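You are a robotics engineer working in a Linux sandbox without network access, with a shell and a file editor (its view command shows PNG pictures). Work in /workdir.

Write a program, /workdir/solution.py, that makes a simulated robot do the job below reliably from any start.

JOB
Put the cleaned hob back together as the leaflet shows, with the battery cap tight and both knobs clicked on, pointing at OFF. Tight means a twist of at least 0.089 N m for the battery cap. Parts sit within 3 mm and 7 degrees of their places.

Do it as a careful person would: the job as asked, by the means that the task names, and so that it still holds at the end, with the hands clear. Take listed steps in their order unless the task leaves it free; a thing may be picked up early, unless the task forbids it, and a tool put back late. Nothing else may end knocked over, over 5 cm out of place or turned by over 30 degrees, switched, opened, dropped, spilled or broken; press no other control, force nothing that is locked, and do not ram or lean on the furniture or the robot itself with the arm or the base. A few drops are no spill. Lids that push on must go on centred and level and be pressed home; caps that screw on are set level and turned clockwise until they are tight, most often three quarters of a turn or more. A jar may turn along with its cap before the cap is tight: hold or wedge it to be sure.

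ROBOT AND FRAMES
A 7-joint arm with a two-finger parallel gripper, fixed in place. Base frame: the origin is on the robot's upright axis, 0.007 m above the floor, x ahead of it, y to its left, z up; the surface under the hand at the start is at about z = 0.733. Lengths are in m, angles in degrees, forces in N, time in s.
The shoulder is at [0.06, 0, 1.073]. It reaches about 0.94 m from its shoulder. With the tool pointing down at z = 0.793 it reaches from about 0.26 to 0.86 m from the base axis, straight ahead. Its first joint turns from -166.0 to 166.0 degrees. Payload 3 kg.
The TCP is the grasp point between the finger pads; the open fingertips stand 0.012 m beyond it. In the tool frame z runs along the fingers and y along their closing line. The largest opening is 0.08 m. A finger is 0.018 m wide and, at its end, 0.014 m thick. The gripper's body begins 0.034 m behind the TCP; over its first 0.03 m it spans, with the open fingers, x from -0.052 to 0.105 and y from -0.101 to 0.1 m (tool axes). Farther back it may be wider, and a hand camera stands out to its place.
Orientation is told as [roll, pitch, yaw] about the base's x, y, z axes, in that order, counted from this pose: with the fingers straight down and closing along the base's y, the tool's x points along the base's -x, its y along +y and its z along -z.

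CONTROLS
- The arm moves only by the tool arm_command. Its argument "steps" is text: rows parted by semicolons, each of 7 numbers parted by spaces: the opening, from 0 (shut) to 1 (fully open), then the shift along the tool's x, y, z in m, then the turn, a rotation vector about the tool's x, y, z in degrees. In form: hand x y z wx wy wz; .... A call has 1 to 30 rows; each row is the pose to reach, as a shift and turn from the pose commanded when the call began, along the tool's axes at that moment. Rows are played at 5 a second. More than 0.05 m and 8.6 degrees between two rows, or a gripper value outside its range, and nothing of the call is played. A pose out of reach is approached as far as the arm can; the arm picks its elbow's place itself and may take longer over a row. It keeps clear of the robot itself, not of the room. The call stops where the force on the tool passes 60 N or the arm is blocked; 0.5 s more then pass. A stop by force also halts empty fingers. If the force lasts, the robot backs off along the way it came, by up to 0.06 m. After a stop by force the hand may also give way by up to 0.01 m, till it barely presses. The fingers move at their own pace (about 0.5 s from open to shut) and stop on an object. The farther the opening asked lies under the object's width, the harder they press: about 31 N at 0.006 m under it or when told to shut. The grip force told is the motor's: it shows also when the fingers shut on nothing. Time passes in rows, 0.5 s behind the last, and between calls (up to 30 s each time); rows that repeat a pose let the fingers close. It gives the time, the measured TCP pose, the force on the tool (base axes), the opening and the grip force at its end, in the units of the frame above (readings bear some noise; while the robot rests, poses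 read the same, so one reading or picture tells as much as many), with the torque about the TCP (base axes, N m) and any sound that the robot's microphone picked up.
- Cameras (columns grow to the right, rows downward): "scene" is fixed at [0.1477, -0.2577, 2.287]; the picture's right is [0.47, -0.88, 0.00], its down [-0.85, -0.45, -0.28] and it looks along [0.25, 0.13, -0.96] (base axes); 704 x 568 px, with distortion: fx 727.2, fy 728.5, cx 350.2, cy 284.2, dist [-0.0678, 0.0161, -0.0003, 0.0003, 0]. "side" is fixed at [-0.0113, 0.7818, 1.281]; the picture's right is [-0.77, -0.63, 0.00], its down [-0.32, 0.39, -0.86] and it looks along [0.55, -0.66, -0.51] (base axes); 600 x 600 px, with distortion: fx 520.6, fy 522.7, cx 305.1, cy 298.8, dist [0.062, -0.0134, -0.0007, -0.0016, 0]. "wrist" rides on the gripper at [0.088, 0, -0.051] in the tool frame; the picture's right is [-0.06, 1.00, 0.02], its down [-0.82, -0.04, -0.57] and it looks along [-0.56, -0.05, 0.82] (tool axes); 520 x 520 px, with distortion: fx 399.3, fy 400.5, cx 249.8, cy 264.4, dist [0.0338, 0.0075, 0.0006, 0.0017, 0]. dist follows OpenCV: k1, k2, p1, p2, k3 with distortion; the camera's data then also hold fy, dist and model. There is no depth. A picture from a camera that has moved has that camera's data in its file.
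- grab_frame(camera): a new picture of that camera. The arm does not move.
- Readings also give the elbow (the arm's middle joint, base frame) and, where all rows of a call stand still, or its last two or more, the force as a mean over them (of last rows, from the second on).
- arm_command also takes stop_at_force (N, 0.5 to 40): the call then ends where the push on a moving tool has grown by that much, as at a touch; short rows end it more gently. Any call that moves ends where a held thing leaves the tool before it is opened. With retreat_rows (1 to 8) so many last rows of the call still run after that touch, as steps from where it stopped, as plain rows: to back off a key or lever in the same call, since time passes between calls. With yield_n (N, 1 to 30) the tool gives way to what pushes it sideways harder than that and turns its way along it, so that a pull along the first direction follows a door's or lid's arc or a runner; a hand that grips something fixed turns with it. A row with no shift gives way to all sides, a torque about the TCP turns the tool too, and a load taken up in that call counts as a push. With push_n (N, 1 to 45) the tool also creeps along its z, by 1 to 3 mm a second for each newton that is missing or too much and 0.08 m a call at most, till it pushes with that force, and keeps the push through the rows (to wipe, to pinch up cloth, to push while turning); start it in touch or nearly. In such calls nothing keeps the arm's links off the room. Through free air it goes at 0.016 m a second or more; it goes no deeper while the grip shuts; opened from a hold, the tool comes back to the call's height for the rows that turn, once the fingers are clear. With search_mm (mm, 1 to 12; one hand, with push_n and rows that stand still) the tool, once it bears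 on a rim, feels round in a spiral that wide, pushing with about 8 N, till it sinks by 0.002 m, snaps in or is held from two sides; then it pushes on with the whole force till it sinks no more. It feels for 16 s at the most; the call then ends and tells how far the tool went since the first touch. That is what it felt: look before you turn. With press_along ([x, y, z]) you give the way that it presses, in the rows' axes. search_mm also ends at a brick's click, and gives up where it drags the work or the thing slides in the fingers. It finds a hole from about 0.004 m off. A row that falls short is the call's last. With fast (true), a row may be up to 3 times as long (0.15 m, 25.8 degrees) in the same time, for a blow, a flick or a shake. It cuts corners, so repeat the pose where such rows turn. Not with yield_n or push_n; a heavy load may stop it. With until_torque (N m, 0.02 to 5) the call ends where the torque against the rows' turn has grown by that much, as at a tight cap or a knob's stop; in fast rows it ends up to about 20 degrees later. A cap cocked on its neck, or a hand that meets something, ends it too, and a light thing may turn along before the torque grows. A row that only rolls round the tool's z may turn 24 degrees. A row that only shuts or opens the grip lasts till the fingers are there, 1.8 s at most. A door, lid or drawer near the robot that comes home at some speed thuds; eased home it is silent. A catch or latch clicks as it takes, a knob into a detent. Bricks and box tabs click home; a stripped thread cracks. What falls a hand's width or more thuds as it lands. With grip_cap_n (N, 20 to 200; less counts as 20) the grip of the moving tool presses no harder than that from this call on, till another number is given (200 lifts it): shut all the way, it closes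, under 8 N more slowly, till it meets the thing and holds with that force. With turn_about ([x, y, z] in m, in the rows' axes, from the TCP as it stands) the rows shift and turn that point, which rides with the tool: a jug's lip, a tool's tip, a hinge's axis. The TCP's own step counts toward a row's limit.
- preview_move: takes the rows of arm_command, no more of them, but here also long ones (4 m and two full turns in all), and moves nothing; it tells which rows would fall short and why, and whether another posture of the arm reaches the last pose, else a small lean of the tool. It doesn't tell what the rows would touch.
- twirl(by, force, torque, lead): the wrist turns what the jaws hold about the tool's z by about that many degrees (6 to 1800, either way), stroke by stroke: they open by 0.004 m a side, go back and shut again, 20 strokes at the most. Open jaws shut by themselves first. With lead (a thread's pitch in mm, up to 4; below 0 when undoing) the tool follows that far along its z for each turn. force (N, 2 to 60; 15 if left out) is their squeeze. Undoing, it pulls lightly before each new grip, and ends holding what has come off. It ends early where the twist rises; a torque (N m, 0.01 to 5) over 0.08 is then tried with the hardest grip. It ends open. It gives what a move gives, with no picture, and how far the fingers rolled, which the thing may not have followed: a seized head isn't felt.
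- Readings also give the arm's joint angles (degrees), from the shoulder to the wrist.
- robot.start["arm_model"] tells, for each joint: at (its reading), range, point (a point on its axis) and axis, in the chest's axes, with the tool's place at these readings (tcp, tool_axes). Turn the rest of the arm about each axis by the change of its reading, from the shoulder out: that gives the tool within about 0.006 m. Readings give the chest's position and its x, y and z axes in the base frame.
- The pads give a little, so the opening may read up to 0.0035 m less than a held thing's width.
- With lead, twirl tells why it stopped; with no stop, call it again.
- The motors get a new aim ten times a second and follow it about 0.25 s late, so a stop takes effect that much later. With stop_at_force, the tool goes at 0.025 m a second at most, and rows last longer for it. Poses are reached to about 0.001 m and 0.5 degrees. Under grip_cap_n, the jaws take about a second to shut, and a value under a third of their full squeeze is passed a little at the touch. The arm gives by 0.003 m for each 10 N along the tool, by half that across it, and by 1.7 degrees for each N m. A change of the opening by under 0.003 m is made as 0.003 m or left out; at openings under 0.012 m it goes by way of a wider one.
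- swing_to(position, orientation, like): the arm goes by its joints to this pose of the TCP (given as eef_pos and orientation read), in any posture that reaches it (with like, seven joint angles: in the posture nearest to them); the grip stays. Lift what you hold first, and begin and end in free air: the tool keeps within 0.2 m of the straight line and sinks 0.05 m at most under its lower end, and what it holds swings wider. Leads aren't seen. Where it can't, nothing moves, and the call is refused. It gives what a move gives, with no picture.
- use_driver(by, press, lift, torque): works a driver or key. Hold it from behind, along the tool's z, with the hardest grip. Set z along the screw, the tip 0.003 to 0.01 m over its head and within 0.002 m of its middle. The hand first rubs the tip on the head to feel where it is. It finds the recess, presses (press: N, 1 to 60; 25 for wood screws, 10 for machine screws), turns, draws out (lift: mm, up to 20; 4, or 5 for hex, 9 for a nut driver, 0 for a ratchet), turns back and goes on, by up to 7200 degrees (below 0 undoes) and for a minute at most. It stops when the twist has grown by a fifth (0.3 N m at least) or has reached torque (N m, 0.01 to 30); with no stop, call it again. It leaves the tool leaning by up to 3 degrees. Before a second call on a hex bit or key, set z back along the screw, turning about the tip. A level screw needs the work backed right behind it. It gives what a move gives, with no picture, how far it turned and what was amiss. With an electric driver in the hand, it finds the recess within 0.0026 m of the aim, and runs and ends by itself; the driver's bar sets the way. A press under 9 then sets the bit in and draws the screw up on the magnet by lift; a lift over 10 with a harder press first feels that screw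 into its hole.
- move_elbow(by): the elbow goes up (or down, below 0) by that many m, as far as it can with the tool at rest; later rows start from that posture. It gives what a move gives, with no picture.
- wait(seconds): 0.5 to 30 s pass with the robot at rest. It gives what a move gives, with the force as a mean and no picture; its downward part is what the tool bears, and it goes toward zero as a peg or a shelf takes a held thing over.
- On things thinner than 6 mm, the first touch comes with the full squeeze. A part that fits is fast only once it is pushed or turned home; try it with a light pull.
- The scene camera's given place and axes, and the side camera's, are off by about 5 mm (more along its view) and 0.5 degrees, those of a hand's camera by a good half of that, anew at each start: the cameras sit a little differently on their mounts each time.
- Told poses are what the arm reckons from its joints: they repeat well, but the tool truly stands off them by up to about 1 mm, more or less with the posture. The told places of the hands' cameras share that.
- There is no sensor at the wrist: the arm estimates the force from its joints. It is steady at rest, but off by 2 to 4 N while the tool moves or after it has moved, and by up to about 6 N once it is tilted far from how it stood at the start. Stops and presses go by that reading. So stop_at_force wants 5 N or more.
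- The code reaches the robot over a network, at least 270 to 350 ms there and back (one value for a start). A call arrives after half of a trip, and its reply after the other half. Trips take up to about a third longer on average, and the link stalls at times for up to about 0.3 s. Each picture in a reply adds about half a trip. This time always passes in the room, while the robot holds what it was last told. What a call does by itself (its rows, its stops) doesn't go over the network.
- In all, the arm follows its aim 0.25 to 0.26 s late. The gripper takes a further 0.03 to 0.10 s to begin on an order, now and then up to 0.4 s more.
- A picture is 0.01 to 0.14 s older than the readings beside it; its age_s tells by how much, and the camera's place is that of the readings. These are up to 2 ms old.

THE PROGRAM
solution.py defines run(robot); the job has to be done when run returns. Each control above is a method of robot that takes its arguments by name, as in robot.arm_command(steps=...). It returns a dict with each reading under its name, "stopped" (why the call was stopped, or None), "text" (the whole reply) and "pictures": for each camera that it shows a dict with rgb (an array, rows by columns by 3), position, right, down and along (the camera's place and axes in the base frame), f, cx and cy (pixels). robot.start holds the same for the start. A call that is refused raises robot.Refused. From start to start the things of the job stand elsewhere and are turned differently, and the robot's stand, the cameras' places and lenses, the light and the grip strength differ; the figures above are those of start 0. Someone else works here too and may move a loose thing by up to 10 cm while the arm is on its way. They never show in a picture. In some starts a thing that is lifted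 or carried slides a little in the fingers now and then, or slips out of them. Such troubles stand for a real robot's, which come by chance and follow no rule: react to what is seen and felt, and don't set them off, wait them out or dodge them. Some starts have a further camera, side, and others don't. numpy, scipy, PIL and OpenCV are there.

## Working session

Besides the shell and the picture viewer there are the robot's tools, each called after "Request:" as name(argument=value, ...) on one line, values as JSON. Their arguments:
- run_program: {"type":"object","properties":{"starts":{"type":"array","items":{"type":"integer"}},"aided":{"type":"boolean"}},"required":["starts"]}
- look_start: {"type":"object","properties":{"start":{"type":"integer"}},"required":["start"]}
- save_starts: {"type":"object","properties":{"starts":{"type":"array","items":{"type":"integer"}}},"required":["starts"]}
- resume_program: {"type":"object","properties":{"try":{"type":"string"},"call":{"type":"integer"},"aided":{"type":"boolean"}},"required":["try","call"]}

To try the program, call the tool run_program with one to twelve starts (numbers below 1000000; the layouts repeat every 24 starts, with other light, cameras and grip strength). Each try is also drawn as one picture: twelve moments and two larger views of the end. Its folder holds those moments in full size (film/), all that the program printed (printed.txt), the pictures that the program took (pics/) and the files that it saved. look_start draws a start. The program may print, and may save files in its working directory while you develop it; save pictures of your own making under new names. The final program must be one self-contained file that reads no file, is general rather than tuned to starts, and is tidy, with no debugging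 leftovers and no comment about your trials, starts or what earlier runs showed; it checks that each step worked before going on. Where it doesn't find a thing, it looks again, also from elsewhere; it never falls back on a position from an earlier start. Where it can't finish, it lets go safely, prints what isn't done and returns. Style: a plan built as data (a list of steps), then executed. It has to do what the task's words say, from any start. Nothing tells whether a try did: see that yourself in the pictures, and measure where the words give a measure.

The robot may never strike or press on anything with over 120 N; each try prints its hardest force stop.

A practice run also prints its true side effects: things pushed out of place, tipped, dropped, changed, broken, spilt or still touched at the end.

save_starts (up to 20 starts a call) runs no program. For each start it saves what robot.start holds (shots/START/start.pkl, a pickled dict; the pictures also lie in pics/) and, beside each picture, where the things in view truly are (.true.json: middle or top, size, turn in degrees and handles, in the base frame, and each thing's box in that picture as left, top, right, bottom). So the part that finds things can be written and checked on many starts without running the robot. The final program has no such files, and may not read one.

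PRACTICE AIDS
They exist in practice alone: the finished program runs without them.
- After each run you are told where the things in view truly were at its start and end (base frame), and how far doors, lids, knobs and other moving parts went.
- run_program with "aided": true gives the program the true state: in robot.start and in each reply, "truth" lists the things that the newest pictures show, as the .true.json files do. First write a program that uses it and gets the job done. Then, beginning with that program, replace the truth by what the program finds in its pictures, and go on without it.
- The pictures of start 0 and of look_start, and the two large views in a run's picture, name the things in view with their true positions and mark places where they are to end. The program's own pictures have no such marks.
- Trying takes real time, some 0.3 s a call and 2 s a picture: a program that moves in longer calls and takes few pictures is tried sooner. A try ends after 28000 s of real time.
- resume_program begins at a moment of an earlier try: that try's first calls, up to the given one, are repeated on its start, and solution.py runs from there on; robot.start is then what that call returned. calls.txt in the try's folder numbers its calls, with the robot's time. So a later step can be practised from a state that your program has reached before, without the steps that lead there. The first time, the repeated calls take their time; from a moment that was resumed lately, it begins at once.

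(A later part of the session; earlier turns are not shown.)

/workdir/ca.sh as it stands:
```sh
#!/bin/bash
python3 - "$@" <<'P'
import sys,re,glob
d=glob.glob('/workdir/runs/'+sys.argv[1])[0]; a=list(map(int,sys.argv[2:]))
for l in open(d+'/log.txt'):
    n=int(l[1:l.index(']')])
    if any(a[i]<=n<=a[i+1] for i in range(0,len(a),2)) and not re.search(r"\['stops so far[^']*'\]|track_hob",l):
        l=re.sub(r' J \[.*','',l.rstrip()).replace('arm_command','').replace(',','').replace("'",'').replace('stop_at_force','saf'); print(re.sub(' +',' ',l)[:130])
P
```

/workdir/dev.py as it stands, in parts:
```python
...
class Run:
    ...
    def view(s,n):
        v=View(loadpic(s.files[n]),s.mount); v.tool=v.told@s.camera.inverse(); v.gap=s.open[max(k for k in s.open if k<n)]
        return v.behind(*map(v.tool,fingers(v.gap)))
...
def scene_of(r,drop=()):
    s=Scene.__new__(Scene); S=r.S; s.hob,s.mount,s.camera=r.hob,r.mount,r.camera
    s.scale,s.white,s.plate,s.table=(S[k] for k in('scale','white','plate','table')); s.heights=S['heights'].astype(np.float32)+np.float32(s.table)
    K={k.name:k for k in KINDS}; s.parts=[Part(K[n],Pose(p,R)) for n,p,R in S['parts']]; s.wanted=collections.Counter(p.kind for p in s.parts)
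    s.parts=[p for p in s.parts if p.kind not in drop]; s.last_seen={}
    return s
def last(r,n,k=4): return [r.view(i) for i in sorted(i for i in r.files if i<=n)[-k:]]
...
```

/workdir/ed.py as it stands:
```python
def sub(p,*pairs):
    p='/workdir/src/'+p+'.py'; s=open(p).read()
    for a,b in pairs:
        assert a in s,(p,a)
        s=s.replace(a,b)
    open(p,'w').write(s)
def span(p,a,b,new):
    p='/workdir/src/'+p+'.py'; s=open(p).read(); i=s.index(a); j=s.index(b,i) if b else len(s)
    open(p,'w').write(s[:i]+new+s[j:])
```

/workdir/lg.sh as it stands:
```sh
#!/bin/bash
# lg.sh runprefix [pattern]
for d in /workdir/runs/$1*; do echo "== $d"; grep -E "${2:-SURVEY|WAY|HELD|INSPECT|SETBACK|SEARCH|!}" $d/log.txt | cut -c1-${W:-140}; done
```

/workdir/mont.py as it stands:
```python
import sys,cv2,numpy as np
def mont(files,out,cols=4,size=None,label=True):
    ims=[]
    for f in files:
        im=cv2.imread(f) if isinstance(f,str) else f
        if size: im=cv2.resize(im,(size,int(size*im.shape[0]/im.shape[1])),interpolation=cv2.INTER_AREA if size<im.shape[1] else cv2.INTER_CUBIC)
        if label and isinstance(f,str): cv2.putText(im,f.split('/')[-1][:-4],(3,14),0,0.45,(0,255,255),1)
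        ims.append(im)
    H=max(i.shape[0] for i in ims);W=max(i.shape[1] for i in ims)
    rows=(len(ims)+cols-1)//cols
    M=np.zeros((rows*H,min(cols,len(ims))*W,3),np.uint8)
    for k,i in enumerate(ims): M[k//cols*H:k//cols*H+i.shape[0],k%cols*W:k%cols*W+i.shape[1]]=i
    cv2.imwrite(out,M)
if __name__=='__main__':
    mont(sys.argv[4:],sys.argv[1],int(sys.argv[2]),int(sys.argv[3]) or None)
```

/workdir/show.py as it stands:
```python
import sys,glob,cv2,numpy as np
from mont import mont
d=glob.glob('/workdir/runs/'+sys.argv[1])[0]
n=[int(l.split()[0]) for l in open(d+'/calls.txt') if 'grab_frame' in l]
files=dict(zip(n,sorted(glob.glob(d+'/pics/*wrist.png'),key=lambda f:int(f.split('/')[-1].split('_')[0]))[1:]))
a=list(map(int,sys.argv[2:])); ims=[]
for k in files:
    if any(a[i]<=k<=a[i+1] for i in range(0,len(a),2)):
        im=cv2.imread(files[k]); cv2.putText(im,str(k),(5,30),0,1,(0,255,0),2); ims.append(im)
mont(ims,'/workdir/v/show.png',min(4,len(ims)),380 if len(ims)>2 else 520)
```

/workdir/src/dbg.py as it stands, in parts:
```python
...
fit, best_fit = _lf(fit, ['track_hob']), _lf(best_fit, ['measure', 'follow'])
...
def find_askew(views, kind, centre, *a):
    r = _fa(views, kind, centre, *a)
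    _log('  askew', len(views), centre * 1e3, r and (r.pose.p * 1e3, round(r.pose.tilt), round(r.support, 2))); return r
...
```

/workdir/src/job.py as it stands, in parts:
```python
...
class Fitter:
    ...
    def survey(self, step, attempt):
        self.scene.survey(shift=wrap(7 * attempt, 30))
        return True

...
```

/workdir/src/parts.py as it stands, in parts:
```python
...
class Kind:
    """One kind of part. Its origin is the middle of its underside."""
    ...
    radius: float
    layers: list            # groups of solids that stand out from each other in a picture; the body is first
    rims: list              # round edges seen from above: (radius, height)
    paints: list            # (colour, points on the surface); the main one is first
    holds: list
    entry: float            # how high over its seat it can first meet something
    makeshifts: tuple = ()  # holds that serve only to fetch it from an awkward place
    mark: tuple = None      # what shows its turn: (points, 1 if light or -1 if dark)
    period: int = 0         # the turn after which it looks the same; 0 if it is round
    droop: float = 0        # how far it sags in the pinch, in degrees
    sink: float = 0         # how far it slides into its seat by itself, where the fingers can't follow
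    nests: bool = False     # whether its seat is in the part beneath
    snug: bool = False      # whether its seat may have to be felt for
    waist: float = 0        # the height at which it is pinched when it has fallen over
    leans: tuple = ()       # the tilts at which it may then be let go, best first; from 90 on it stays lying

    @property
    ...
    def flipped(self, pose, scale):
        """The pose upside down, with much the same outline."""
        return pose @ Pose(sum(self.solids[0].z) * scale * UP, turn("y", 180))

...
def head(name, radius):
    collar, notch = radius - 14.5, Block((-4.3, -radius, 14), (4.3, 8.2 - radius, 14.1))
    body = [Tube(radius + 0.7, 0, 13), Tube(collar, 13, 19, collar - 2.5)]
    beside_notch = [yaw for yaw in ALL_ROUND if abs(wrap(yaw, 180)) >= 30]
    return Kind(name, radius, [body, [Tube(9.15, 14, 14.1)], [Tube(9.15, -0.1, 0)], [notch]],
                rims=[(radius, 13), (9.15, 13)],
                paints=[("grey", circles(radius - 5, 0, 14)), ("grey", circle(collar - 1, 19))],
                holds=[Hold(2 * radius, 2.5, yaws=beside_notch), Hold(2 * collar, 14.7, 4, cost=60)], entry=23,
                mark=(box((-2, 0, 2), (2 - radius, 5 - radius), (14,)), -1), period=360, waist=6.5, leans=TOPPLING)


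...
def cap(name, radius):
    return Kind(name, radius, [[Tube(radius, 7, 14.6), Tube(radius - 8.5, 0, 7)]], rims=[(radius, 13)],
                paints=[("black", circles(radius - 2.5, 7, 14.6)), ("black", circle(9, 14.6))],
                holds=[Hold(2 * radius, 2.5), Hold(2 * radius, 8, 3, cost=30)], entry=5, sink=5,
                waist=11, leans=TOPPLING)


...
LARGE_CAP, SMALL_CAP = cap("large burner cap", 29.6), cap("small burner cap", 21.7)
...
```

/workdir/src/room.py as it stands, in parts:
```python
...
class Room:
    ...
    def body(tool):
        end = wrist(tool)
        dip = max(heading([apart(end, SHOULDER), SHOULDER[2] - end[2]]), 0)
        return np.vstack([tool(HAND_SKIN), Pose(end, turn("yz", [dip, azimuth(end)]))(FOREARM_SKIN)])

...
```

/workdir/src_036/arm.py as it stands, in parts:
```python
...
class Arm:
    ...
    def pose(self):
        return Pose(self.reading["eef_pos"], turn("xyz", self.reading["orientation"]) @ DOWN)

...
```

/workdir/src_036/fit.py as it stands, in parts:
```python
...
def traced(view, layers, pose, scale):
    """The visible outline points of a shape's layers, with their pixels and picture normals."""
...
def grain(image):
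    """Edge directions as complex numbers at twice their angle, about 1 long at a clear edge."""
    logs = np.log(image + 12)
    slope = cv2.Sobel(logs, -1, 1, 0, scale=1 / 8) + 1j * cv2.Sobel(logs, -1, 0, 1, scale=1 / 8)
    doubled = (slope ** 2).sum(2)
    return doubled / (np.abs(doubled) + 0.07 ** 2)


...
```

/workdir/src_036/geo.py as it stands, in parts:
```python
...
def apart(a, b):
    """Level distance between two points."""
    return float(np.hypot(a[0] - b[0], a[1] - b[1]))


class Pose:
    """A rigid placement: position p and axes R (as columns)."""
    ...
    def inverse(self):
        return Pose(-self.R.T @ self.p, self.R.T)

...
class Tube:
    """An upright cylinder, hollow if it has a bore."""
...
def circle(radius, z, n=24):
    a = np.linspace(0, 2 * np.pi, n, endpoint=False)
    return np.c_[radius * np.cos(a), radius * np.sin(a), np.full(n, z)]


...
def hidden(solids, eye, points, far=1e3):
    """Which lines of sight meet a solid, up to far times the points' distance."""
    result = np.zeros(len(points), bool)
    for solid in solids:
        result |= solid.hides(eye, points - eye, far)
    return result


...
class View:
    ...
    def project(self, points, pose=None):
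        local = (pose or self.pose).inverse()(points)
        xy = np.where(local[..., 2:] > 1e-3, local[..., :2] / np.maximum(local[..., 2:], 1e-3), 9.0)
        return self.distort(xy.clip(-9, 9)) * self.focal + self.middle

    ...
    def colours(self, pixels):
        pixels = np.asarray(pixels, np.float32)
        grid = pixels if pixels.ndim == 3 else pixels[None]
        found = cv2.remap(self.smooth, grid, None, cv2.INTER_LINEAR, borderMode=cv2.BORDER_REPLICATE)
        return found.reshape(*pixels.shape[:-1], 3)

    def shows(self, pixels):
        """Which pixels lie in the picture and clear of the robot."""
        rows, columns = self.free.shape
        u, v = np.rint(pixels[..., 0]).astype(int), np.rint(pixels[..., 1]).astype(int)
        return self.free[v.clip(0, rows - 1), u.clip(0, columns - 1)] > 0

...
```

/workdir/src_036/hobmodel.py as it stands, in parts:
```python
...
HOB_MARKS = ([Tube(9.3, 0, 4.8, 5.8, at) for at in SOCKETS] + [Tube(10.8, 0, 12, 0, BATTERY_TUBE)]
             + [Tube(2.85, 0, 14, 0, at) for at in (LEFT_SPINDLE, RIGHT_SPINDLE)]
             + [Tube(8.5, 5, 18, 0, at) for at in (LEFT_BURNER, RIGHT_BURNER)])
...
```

View /workdir/v/show.png

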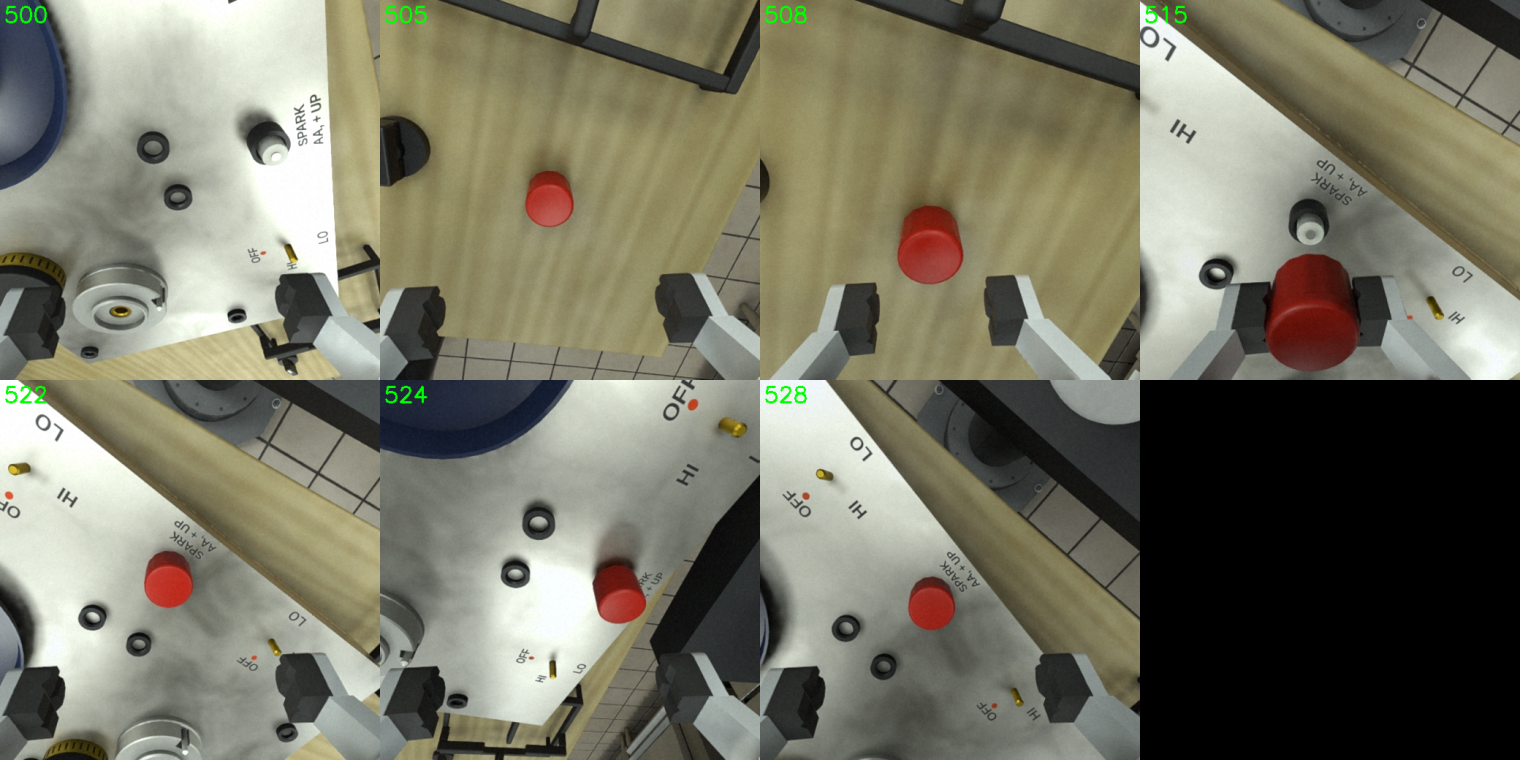

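```bash
cd /workdir && ./ca.sh 038_start177 324 334; python3 show.py 038_start177 316 346
```

```text
[324] fit measure 1 search 20 d [0. 0. 0.2] [-0.2 0.7 0.1] sup 0.95/0.95 n 64
[325] . 734.4 [0.5096 -0.0158 0.9208] [0.2 29.8 18.1] F [-0.3 -1.9 2.3] M 0.08 o 0.026
[326] . {saf: 9} 737.7 [0.5088 -0.0148 0.8621] [-0.1 31.0 18.3] F [0.0 -2.5 3.0] M -0.1 o 0.026
[327] fit measure 2 search 0 d [-0.1 0. 1. ] [-0.4 1.2 -0.3] sup 0.90/0.87 n 127
[328] . 739.8 [0.5095 -0.0148 0.8501] [-0.1 31.6 18.3] F [-2.1 -4.2 3.9] M -0.21 o 0.026
[329] . {saf: 7} 742.6 [0.5092 -0.0149 0.8312] [-0.1 32.1 18.3] F [0.4 -4.0 5.2] M -0.21 o 0.026
[330] . 748.6 [0.5087 -0.0114 0.8341] [1.0 32.0 19.0] F [-6.8 5.4 14.1] M -0.13 o 0.0163
[331] . 750.1 [0.507 -0.0075 0.849] [1.4 32.0 19.4] F [-8.1 14.7 1.6] M 0.01 o 0.0039
[332] . 753.9 [0.5441 -0.2388 0.889] [10.3 -27.4 33.4] F [-1.2 -0.6 1.2] M -0.17 o 0.0
[332] ! [stopped in row 12: the held thing left the tool; the commanded pose is]
[332] SETBACK in carry the arm stopped: stopped in row 12: the held thing left the tool; the commanded pose is now the measured on
[333] . wait {seconds: 1} 755.7 [0.5441 -0.2389 0.8891] [10.4 -27.4 33.4] F [-0.9 0.1 1.2] M -0.26 o 0.0
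[334] . 757.2 [0.5441 -0.2389 0.8891] [10.4 -27.4 33.4] F [-0.8 0.1 1.2] M -0.26 o 0.0201
```

View /workdir/v/show.png

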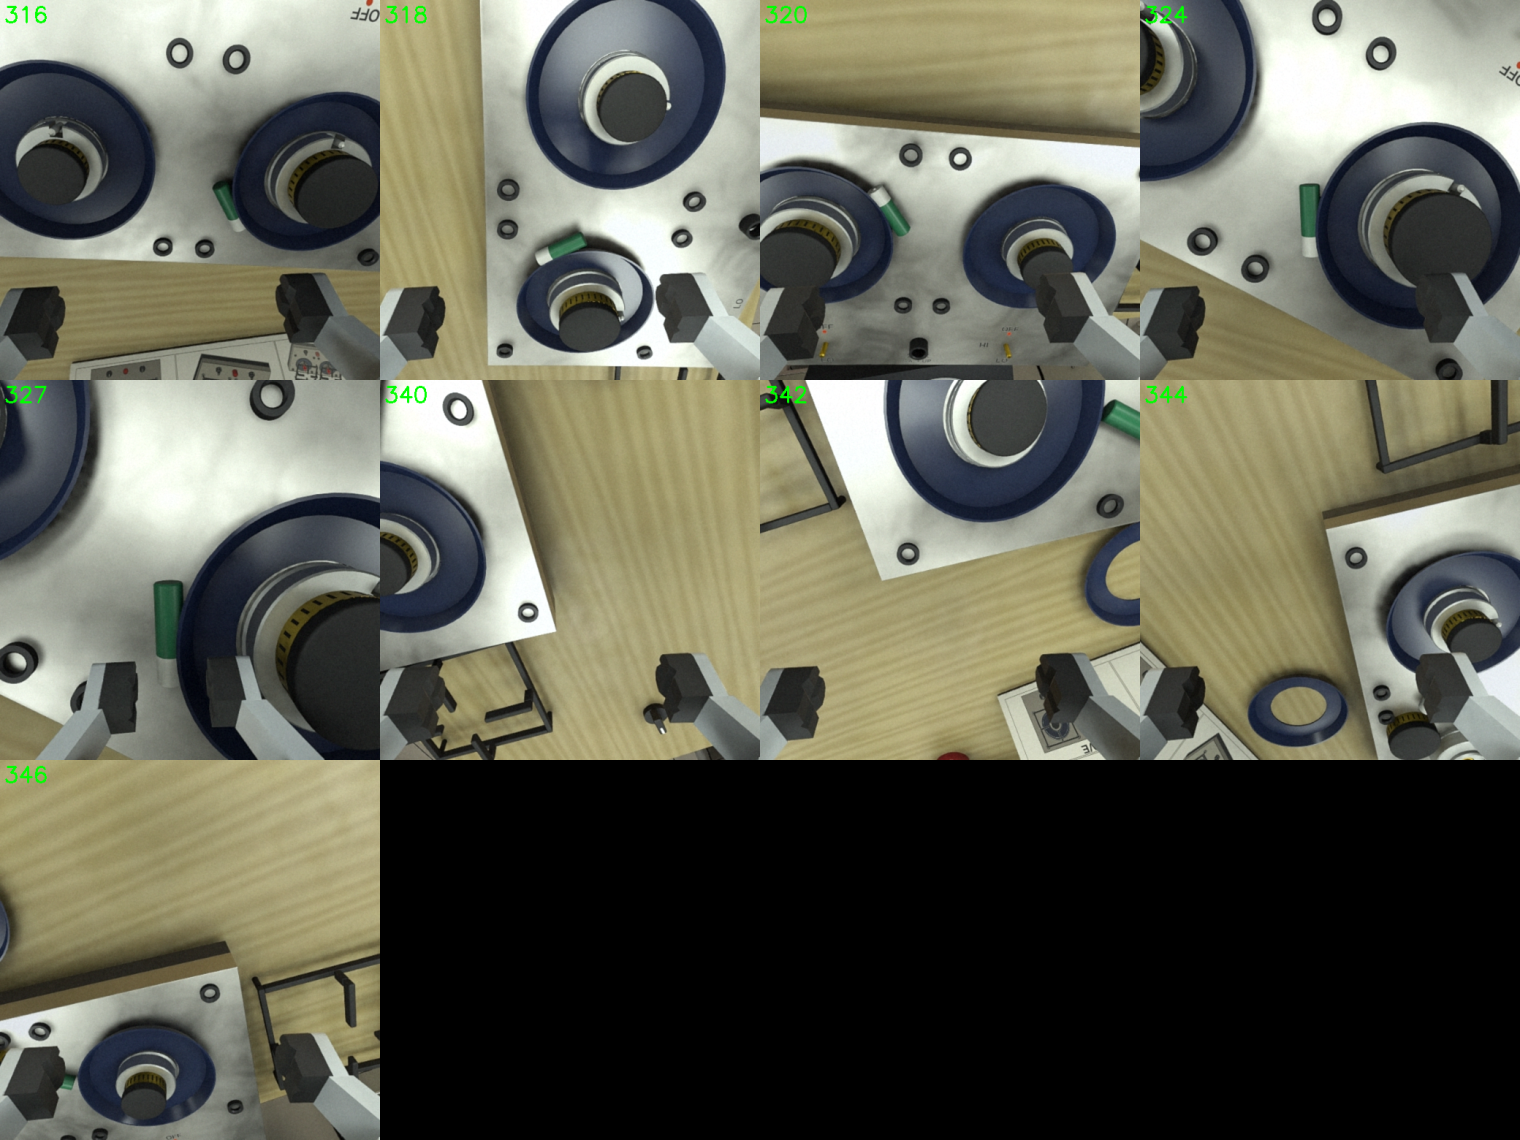

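```bash
cd /workdir && ./ca.sh 038_start187 327 327 331 331 334 334 341 341 350 350| head -14; python3 show.py 038_start187 321 350
```

```text
[327] askew 4 [484.4 297.9 803.7] (array([475.9 282.6 811.2]) 29 np.float64(0.71))
[327] SEARCH search_near small burner cap [([476.0 283.0 811.0] 29)] cpu 7
[327] WAY small burner cap [475.9 282.6 811.2] cost 46 width 43 lean 9>20 twist -30->67 slack 244 cpu 2.9 [105. 40. 30.]
[331] fit measure 1 search 20 d [-0.3 -0.5 0.3] [-1.7 -0.8 3.9] sup 0.66/0.66 n 100
[334] fit measure 2 search 0 d [-0.1 -0. -0.2] [-0.2 0.1 0.2] sup 0.60/0.54 n 191
[341] fit follow 1 search 0 d [ 0.7 -0.4 0.9] [0. 0. 0.] sup 0.40/0.40 n 80
[341] fit follow 1 search 45 d [ 1.1 0.4 -3.5] [0. 0. 0.] sup 0.42/0.42 n 67
[341] fit follow 1 search 45 d [ 1.4 -0.3 -2. ] [-0. -5.2 -0. ] sup 0.59/0.59 n 70
[341] HELD small burner cap [0. 0. 0.] [0. 0. 0.]
[350] fit measure 2 search 20 d [ 0.2 -0.2 0.4] [ 1. -1.9 0. ] sup 0.56/0.59 n 200
[350] INSPECT small burner cap True [0.3 0.4 0.5] [ 2.1 -0.5 0.1]
[350] WAY battery [ 516.6 -143.5 737.1] cost 6 width 14 lean 10>10 twist 87->47 slack 186 cpu 0.9 [ 0. -108. -12.]
```

View /workdir/v/show.png

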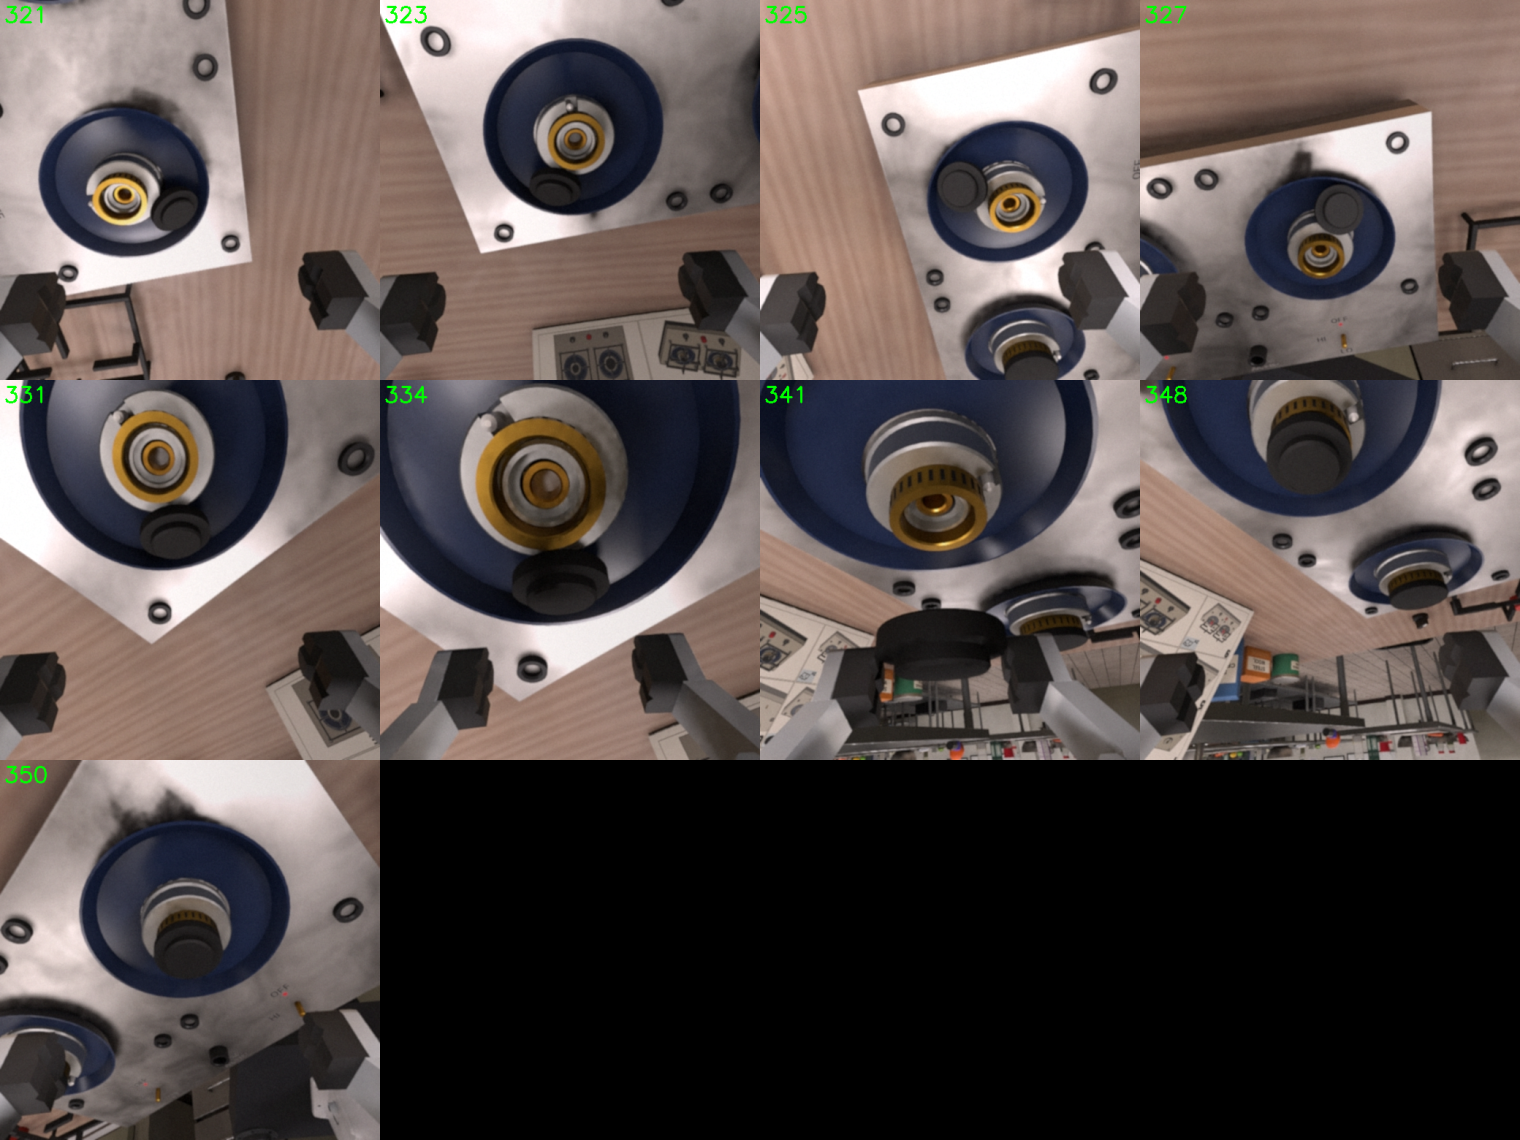

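```bash
cd /workdir && cat > t21.py <<'EOF'
from dev import *
import sys
r=Run('038_start187'); s=scene_of(r); V=[r.view(348),r.view(350)]
hob=fit(V,[HOB_MARKS[:8]],s.hob,s.scale,[2,2,0,0,0,.3]).pose
P=SMALL_CAP.flipped(hob@Pose(np.array([105,40,25])*s.scale),s.scale)
for R in (13,14,15,15.5,16,16.5,17):
  o=[]
  for h in (-1,0,1,2):
    f=best_fit(V,[[Tube(21.7,7,14.6)],[Tube(R,h,7)],[Tube(R,h-.1,h)]],P,s.scale,[2,2,2,3,3]); o.append((round(f.support,2),f.points))
  print(R,o)
EOF
python3 t21.py
```

```text
13 [(np.float64(0.28), 501), (np.float64(0.27), 500), (np.float64(0.27), 501), (np.float64(0.27), 497)]
14 [(np.float64(0.28), 514), (np.float64(0.29), 522), (np.float64(0.29), 524), (np.float64(0.29), 521)]
15 [(np.float64(0.24), 519), (np.float64(0.28), 560), (np.float64(0.3), 561), (np.float64(0.33), 554)]
15.5 [(np.float64(0.27), 548), (np.float64(0.29), 529), (np.float64(0.27), 569), (np.float64(0.35), 558)]
16 [(np.float64(0.27), 531), (np.float64(0.27), 556), (np.float64(0.32), 571), (np.float64(0.38), 565)]
16.5 [(np.float64(0.23), 536), (np.float64(0.27), 553), (np.float64(0.34), 556), (np.float64(0.31), 567)]
17 [(np.float64(0.24), 555), (np.float64(0.29), 551), (np.float64(0.31), 553), (np.float64(0.27), 552)]
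```

```bash
cd /workdir && cat > t21.py <<'EOF'
from dev import *
import sys
def relief(views,layer,pose,scale,solids=()):
    o=[]
    for v in views:
        pts,px,n=traced(v,[layer],pose,scale)
        k=~hidden(solids,pose.inverse()(v.pose.p)/scale,pts,far=.996); px,n=px[k],n[k]
        g=grain(v.smooth); u,w=np.rint(px).astype(int).T
        o.extend((g[w,u]*(n@[1,-1j])**2).real)
    return np.mean(o) if o else 0
def mottle(views,kind,pose,scale):
    pts=np.vstack([circle(r,kind.height) for r in np.arange(3,kind.radius-2,1.5)]); o=[]
    for v in views:
        px=v.project(pose(pts*scale)); k=v.shows(px)
        if k.sum()>100:
            c=np.log(v.colours(px)[k].mean(1)+6); o.append(round(float(np.percentile(c,70)-np.percentile(c,4)),2))
    return o
if __name__=='__main__':
  r=Run('038_start187'); s=scene_of(r); V=[r.view(348),r.view(350)]
  P=best_fit(V,SMALL_CAP.layers,s.hob@Pose(np.array([105,40,25])*s.scale),s.scale,[2,2,2,3,3],10).pose
  F=SMALL_CAP.flipped(P,s.scale)
  for R in (13,14,15,15.5,16,16.5,17): print(R,[round(float(relief(V,[Tube(R,h,7)],F,s.scale)),2) for h in (-1,0,1,2,3)])
  print(mottle(V,SMALL_CAP,P,s.scale))
  for d in sorted(glob.glob('runs/03[68]*')):
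    r=Run(d[5:]); s=scene_of(r); L=open(r.d+'/log.txt').read(); o=[]
    for n,k in re.findall(r'\[(\d+)\] INSPECT (\w+) burner cap True',L):
        kind,x=(SMALL_CAP,105) if k=='small' else (LARGE_CAP,-105); V=last(r,int(n),2)
        f=best_fit(V,kind.layers,s.hob@Pose(np.array([x,40,25])*s.scale),s.scale,[2,2,2,3,3],10); P=f.pose
        o.append((round(float(f.support),2),round(float(relief(V,[Tube(kind.radius-5.7,0,7)],kind.flipped(P,s.scale),s.scale)),2),mottle(V,kind,P,s.scale)))
    print(d[5:],o)
EOF
python3 t21.py
```

```text
13 [0.3, 0.25, 0.24, 0.25, 0.27]
14 [0.38, 0.31, 0.26, 0.22, 0.21]
15 [0.33, 0.33, 0.26, 0.24, 0.24]
15.5 [0.37, 0.42, 0.38, 0.33, 0.34]
16 [0.39, 0.44, 0.44, 0.37, 0.32]
16.5 [0.29, 0.34, 0.37, 0.31, 0.26]
17 [0.21, 0.22, 0.27, 0.26, 0.19]
[0.55, 0.34]
036_start137 [(0.74, 0.13, [0.03, 0.1]), (0.79, 0.15, [0.09, 0.12])]
036_start138 [(0.64, 0.07, [0.07, 0.12]), (0.76, 0.09, [0.05, 0.05])]
036_start139 [(0.8, 0.13, [0.08, 0.15]), (0.92, 0.2, [0.12, 0.18])]
036_start140 [(0.85, 0.1, [0.26, 0.11]), (0.85, 0.1, [0.21, 0.09])]
036_start141 [(0.89, 0.11, [0.17, 0.08]), (0.86, 0.15, [0.05, 0.2])]
036_start142 [(0.84, 0.14, [0.06, 0.12]), (0.78, 0.1, [0.08, 0.07])]
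036_start143 [(0.7, 0.09, [0.09, 0.1]), (0.77, 0.11, [0.11, 0.08])]
036_start150 [(0.73, 0.11, [0.06, 0.14]), (0.85, 0.11, [0.06, 0.11])]
036_start155 [(0.81, 0.22, [0.06, 0.08]), (0.93, 0.12, [0.08, 0.09])]
036_start157 [(0.81, 0.17, [0.09, 0.12]), (0.81, 0.11, [0.09, 0.11])]
038_start169 [(0.57, 0.12, [0.08, 0.1]), (0.94, 0.12, [0.11, 0.11])]
038_start171 [(0.81, 0.17, [0.07, 0.13]), (0.76, 0.1, [0.11, 0.1])]
038_start172 [(0.64, 0.1, [0.08, 0.1]), (0.7, 0.09, [0.18, 0.07])]
038_start174 [(0.85, 0.11, [0.16, 0.06]), (0.82, 0.09, [0.07, 0.16])]
038_start175 [(0.84, 0.16, [0.07, 0.12]), (0.9, 0.1, [0.08, 0.15])]
038_start176 [(0.68, 0.13, [0.1, 0.12]), (0.78, 0.13, [0.18, 0.06])]
038_start177 [(0.84, 0.13, [0.09, 0.1]), (0.84, 0.09, [0.11, 0.12])]
038_start181 [(0.92, 0.1, [0.1, 0.1]), (0.81, 0.07, [0.1, 0.11])]
038_start184 [(0.74, 0.05, [0.14, 0.1]), (0.85, 0.2, [0.15, 0.07])]
038_start187 [(0.54, 0.08, [0.12, 0.19]), (0.55, 0.44, [0.55, 0.34])]
```

```bash
cd /workdir && cat > e.py <<'EOF'
from ed import *
sub('parts',('''    return Kind(name, radius, [[Tube(radius, 7, 14.6), Tube(radius - 8.5, 0, 7)]], rims=[(radius, 13)],
''','''    spigot = Tube(radius - 5.7, 0, 7)
    return Kind(name, radius, [[Tube(radius, 7, 14.6), spigot]], rims=[(radius, 13)], boss=spigot,
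'''),
('''                rims=[(radius, 13), (9.15, 13)],
''','''                rims=[(radius, 13), (9.15, 13)], boss=body[1],
'''),
('''    period: int = 0 ''','''    boss: Tube = None       # what stands out from one of its faces, and so shows which way up it is
    period: int = 0 '''))
EOF
PYTHONPATH=. python3 e.py; cat > t22.py <<'EOF'
from t21 import *
K={k.name:k for k in KINDS}
for d in sorted(glob.glob('runs/03[1678]*')+glob.glob('runs/020*')):
    if not os.path.exists(d+'/survey.pkl'): continue
    r=Run(d[5:]); s=scene_of(r); L=open(r.d+'/log.txt').read()
    for n,k,x,y,z,t in re.findall(r'\[(\d+)\] SEARCH search_near (\w+ burner \w+) \[\(\[(.*?), (.*?), (.*?)\], (\d+)',L):
        kind=K[k]; V=last(r,int(n),4); c=np.array([x,y,z],float)/1e3
        f=find_askew(V,kind,np.r_[c[:2],s.plate],np.arange(s.table,s.plate+.06,.004),s.scale,s.white,[],lambda p:apart(p.p,c)<.02)
        if not f: print(d[5:],k,'none'); continue
        P=f.pose if f.pose.tilt<90 else kind.flipped(f.pose,s.scale)
        P=P if 'head' in k else kind.flipped(P,s.scale)
        print(d[5:],n,k,'was',t,'z %.0f'%((c[2]-s.table)*1e3),'now %.0f sup %.2f relief %.2f'%(f.pose.tilt,f.support,relief(V,[kind.boss],P,s.scale)))
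EOF
python3 t22.py
```

```text
020_start127 171 large burner head was 0 z 0 now 0 sup 0.83 relief 0.56
020_start130 168 small burner head was 0 z 0 now 1 sup 0.78 relief 0.65
020_start131 138 small burner head was 0 z -0 now 1 sup 0.82 relief 0.56
020_start135 116 large burner head was 0 z 0 now 1 sup 0.87 relief 0.54
031_start128 172 small burner head was 0 z -0 now 1 sup 0.80 relief 0.54
031_start128 296 small burner cap was 179 z 15 now 1 sup 1.00 relief 0.45
031_start128 326 small burner cap was 0 z 68 now 1 sup 0.92 relief 0.12
031_start131 153 small burner head was 0 z 0 now 2 sup 0.84 relief 0.54
031_start136 119 large burner head was 0 z 0 now 1 sup 0.82 relief 0.65
036_start139 279 small burner cap was 0 z -0 now 1 sup 0.92 relief 0.06
036_start139 308 small burner cap was 0 z -0 now 2 sup 0.96 relief 0.04
036_start140 143 small burner head was 0 z -0 now 179 sup 0.82 relief 0.59
036_start140 172 small burner head was 3 z 5 now 3 sup 0.72 relief 0.10
036_start140 300 small burner head was 178 z 19 now 2 sup 0.71 relief 0.09
036_start140 330 small burner head was 0 z 69 now 1 sup 0.72 relief 0.53
036_start143 200 small burner head was 1 z 75 now 179 sup 0.83 relief 0.64
036_start143 334 small burner cap was 0 z 0 now 1 sup 1.00 relief 0.02
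036_start150 177 small burner head was 0 z 0 now 1 sup 0.83 relief 0.60
036_start157 252 large burner cap was 0 z 0 now 0 sup 1.00 relief 0.06
037_start120 324 small burner cap was 0 z -0 now 2 sup 0.75 relief 0.02
037_start122 361 small burner cap was 0 z -0 now 0 sup 1.00 relief 0.05
037_start125 363 small burner head was 0 z 0 now 1 sup 0.79 relief 0.58
037_start130 322 small burner cap was 16 z 4 now 6 sup 0.66 relief 0.05
037_start132 257 small burner head was 180 z 18 now 1 sup 0.71 relief 0.11
037_start132 287 small burner head was 178 z 85 now 3 sup 0.75 relief 0.08
037_start134 287 small burner head was 179 z 18 now 2 sup 0.73 relief 0.07
037_start134 318 small burner head was 0 z 68 now 0 sup 0.76 relief 0.54
038_start174 155 large burner head was 0 z -0 now 1 sup 0.86 relief 0.61
038_start174 181 large burner head was 164 z 94 now 164 sup 0.89 relief 0.55
038_start174 232 large burner head was 179 z 86 now 1 sup 0.72 relief 0.00
038_start174 263 large burner head was 0 z 68 now 1 sup 0.82 relief 0.69
038_start174 314 small burner head was 0 z -0 now 1 sup 0.86 relief 0.65
038_start174 340 small burner head was 0 z -0 now 0 sup 0.82 relief 0.58
038_start174 434 large burner cap was 0 z -0 now 1 sup 0.77 relief 0.06
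038_start174 458 large burner cap was 0 z -0 now 2 sup 0.73 relief 0.06
038_start174 482 large burner cap was 0 z -0 now 2 sup 0.76 relief 0.04
038_start175 149 small burner head was 0 z -0 now 1 sup 0.80 relief 0.49
038_start176 245 large burner cap was 0 z 0 now 0 sup 0.99 relief 0.08
038_start184 151 small burner head was 0 z -0 now 0 sup 0.83 relief 0.65
038_start184 273 small burner cap was 17 z 70 now 17 sup 0.84 relief 0.17
038_start187 275 large burner cap was 0 z -0 now 1 sup 0.78 relief 0.11
038_start187 327 small burner cap was 29 z 74 now 29 sup 0.71 relief 0.46
```

```bash
cd /workdir && for s in 169 174 184; do W=150 ./lg.sh 038_start$s "TOPPLE|WAY|SEARCH|SETBACK|MAKEROOM|passe|CLEAR|REACH" | sed 's/cpu [0-9.]*//; s/  */ /g' | cut -c1-125 | if [ $s = 174 ]; then cat; else tail -7; fi; done
```

```text
[322] SEARCH search_near battery [] 
[322] SEARCH search_near battery [] 
[326] SEARCH search_near battery [([881.0, 652.0, 778.0], 21)] 
[326] SEARCH search_all battery [([881.0, 652.0, 778.0], 21)] 
[326] WAY none battery [880.6 651.9 778.4] 21
[326] CLEARING [ 655.7 -313.4 743.9] 0.16
[326] MAKEROOM battery False
== /workdir/runs/038_start174
[52] WAY wide-holed drip bowl [ 587.3 -240.2 735.3] cost 0 width 4 lean 14>14 twist 44->45 slack 135 [-105. 40. 0.] 
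[76] WAY narrow-holed drip bowl [552.1 464.8 735.3] cost 0 width 4 lean 14>14 twist 46->40 slack 37 [105. 40. 0.] 
[88] TOPPLE narrow-holed drip bowl 5 22 13 [-213.6 255.8 87.2]
[90] SETBACK in carry dropped on purpose: left the tool narrow-holed drip bowl
[104] SEARCH search_near narrow-holed drip bowl [([587.0, 360.0, 735.0], 0)] 
[104] WAY narrow-holed drip bowl [587.4 359.5 735.3] cost 0 width 4 lean 14>14 twist 46->66 slack 75 [105. 40. 0.] 
[128] WAY large burner head [654.7 569.6 735.3] cost 14 width 77 lean 15>15 twist 158->-26 slack 16 [-105. 40. 5.5] 
[141] SETBACK in carry the arm stopped: stopped in row 8: the held thing left the tool; the commanded pose is now the measure
[155] SEARCH search_near large burner head [([611.0, 352.0, 735.0], 0)] 
[155] WAY large burner head [611.3 352.4 735.3] cost 10 width 77 lean 10>10 twist 46->-6 slack 162 [-105. 40. 5.5] 
[167] SETBACK in carry the arm stopped: stopped in row 16: the held thing left the tool; the commanded pose is now the measur
[181] SEARCH search_near large burner head [([455.0, 216.0, 829.0], 164)] 
[181] WAY large burner head [454.6 216. 828.8] cost 247 width 77 lean 40>52 twist 195->85 slack 44 [ 175.8 -104.5 37.1] 
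[187] ! ['row 5 (row 5: joint 6, 7 at its end (1 is at the shoulder); short by 0.007 m and 1.0 degrees)'] REACH
[187] SETBACK in pinch the arm stopped: out of reach
[189] WAY large burner head [454.5 216. 826.3] cost 282 width 77 lean 30>61 twist 193->85 slack 63 [ 175.8 -104.5 37.1] 
[198] ! ['row 6 (row 6: joint 1, 7 at its end (1 is at the shoulder); short by 0.004 m and 1.0 degrees)'] REACH
[198] SETBACK in pinch the fingers met something beside the large burner head
[200] WAY large burner head [454.2 215.9 826.5] cost 351 width 77 lean 30>59 twist 197->84 slack 64 [ 175.8 -104.5 37.1] 
[232] SEARCH search_near large burner head [([323.0, -91.0, 821.0], 179)] 
[232] WAY large burner head [323.3 -90.8 821.2] cost 77 width 77 lean 50>57 twist -74->115 slack 76 [ 177. -100.1 37.1] 
[263] SEARCH search_near large burner head [([328.0, -92.0, 803.0], 0)] 
[263] WAY large burner head [327.8 -92.2 803. ] cost 18 width 77 lean 10>10 twist 155->23 slack 21 [-105. 40. 5.5] 
[286] WAY small burner head [ 762.6 -265. 735.3] cost 7 width 61 lean 10>10 twist -23->47 slack 75 [105. 40. 5.5] 
[298] TOPPLE small burner head 1 20 10 [392. 314.3 56.3]
[300] SETBACK in carry dropped on purpose: left the tool small burner head
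[314] SEARCH search_near small burner head [([762.0, -265.0, 735.0], 0)] 
[314] WAY small burner head [ 762.3 -264.7 735.3] cost 7 width 61 lean 10>10 twist -43->27 slack 21 [105. 40. 5.5] 
[326] SETBACK in carry the arm stopped: stopped in row 8: the held thing left the tool; the commanded pose is now the measure
[340] SEARCH search_near small burner head [([712.0, -205.0, 735.0], 0)] 
[340] WAY small burner head [ 712.4 -204.7 735.3] cost 7 width 61 lean 10>10 twist 67->142 slack 99 [105. 40. 5.5] 
[364] WAY large flame ring [ 646.3 -375.5 735.3] cost 9 width 59 lean 10>10 twist 48->9 slack 77 [-105.1 40.3 20. ] 
[387] WAY small flame ring [649.1 -16.7 735.3] cost 10 width 43 lean 10>10 twist 152->22 slack 175 [104.5 40.4 20. ] 
[410] WAY large burner cap [799.8 429. 735.3] cost 25 width 59 lean 35>35 twist 175->49 slack 25 [-105. 40. 30.] 
[422] SETBACK in carry the arm stopped: stopped in row 4: the held thing left the tool; the commanded pose is now the measure
[434] SEARCH search_near large burner cap [([799.0, 435.0, 735.0], 0)] 
[434] WAY large burner cap [799.1 434.7 735.3] cost 28 width 59 lean 40>40 twist 144->19 slack 15 [-105. 40. 30.] 
[446] SETBACK in carry the arm stopped: stopped in row 4: the held thing left the tool; the commanded pose is now the measure
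[458] SEARCH search_near large burner cap [([805.0, 429.0, 735.0], 0)] 
[458] WAY large burner cap [804.6 428.8 735.3] cost 56 width 59 lean 35>35 twist 175->79 slack 21 [-105. 40. 30.] 
[470] SETBACK in carry the arm stopped: stopped in row 4: the held thing left the tool; the commanded pose is now the measure
[482] SEARCH search_near large burner cap [([808.0, 420.0, 735.0], 0)] 
[482] WAY large burner cap [807.7 419.7 735.3] cost 62 width 59 lean 45>45 twist 140->103 slack 16 [-105. 40. 30.] 
[506] WAY small burner cap [722.7 538.3 735.3] cost 19 width 43 lean 25>25 twist 181->47 slack 12 [105. 40. 30.] 
[530] WAY battery [ 424.3 -441.2 735.3] cost 9 width 14 lean 15>15 twist 45->13 slack 188 [ 0. -108. -12.] 
[543] TOPPLE battery 8 40 47 [409.4 60.3 76.9]
[545] SETBACK in carry dropped on purpose: left the tool battery
[569] SEARCH search_near battery [([634.0, -302.0, 742.0], 91)] 
[569] WAY none battery [ 634.1 -302.1 742.3] 91
[569] CLEARING [657.1 25.5 735.3] 0.10248902380255166
[569] WAY battery [ 634.1 -302.1 742.3] cost 25 width 26 lean 0>0 twist 47->136 slack 166 [ 72.9 238.8 -62.6] 
[596] SEARCH search_near battery [([641.0, 42.0, 742.0], 92)] 
[596] MAKEROOM battery True
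[596] WAY battery [640.6 42.1 742.1] cost 43 width 14 lean 40>52 twist -43->85 slack 75 [ 168. -100. 0.] 
[627] SEARCH search_near battery [([330.0, -79.0, 803.0], 0)] 
[627] WAY battery [329.9 -79. 803. ] cost 10 width 14 lean 15>15 twist 42->-17 slack 29 [ 0. -108. -12.] 
[650] WAY battery cap [504.2 642. 735.3] cost 21 width 30 lean 15>15 twist 90->13 slack 14 [ 0. -108. 4.6] 
[664] TOPPLE battery cap 23 44 31 [-108.6 222.9 70.9]
[666] SETBACK in carry dropped on purpose: left the tool battery cap
[690] SEARCH search_near battery cap [([656.0, 97.0, 750.0], 90)] 
[690] WAY battery cap [656.1 97.1 749.6] cost 118 width 30 lean 15>55 twist 128->83 slack 224 [ 171.4 -102. 5.1] 
[720] SEARCH search_near battery cap [([327.0, -86.0, 803.0], 0)] 
[720] WAY battery cap [327.2 -86.2 803. ] cost 21 width 30 lean 15>15 twist 46->-17 slack 26 [ 0. -108. 4.6] 
[835] WAY knob [439.9 601. 735.3] cost 20 width 33 lean 25>25 twist -97->58 slack 89 [-105. -108. 3.3] 
[848] TOPPLE knob 5 36 47 [-482. 121.4 63.2]
[850] SETBACK in carry dropped on purpose: left the tool knob
[864] SEARCH search_near knob [([514.0, -378.0, 735.0], 0), ([437.0, 568.0, 735.0], 0)] 
[864] WAY knob [436.7 568. 735.3] cost 37 width 33 lean 0>0 twist 187->50 slack 116 [-168. -100. 0.] 
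[887] WAY knob [293.5 243.2 803. ] cost 28 width 36 lean 10>10 twist 114->-57 slack 28 [-105. -108. 3.3] 
[911] SETBACK in track_hob the hob has moved
[939] WAY knob [292.1 180.6 805.7] cost 27 width 36 lean 10>10 twist -22->-23 slack 33 [-105. -108. 3.3] 
[943] SETBACK in pinch the knob has shifted
[965] WAY knob [ 514.4 -377.9 735.3] cost 44 width 36 lean 15>15 twist 194->0 slack 243 [ 105. -108. 3.3] 
[980] TOPPLE knob 31 34 37 [118.6 -68.2 73.5]
[982] SETBACK in carry dropped on purpose: left the tool knob
[996] SEARCH search_near knob [] 
[1007] SEARCH search_seat knob [] 
[1055] SEARCH search_near knob [] 
[1067] SEARCH search_near knob [([798.0, -33.0, 785.0], 101)] 
[1067] SEARCH search_all knob [([798.0, -33.0, 785.0], 101)] 
[1067] WAY none knob [798.3 -32.7 785.2] 101
[1067] CLEARING [ 674.9 -252.6 735.3] 0.16
[1067] WAY none knob [798.3 -32.7 785.2] 101
[1067] MAKEROOM knob False
[666] SEARCH search_near knob [] 
[682] SEARCH search_near knob [([903.0, -55.0, 776.0], 76)] 
[682] SEARCH search_all knob [([903.0, -55.0, 776.0], 76)] 
[682] WAY none knob [903.1 -54.6 776. ] 76
[682] CLEARING [ 677.6 -344. 746.1] 0.1455609837834301
[682] WAY none knob [903.1 -54.6 776. ] 76
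[682] MAKEROOM knob False
```

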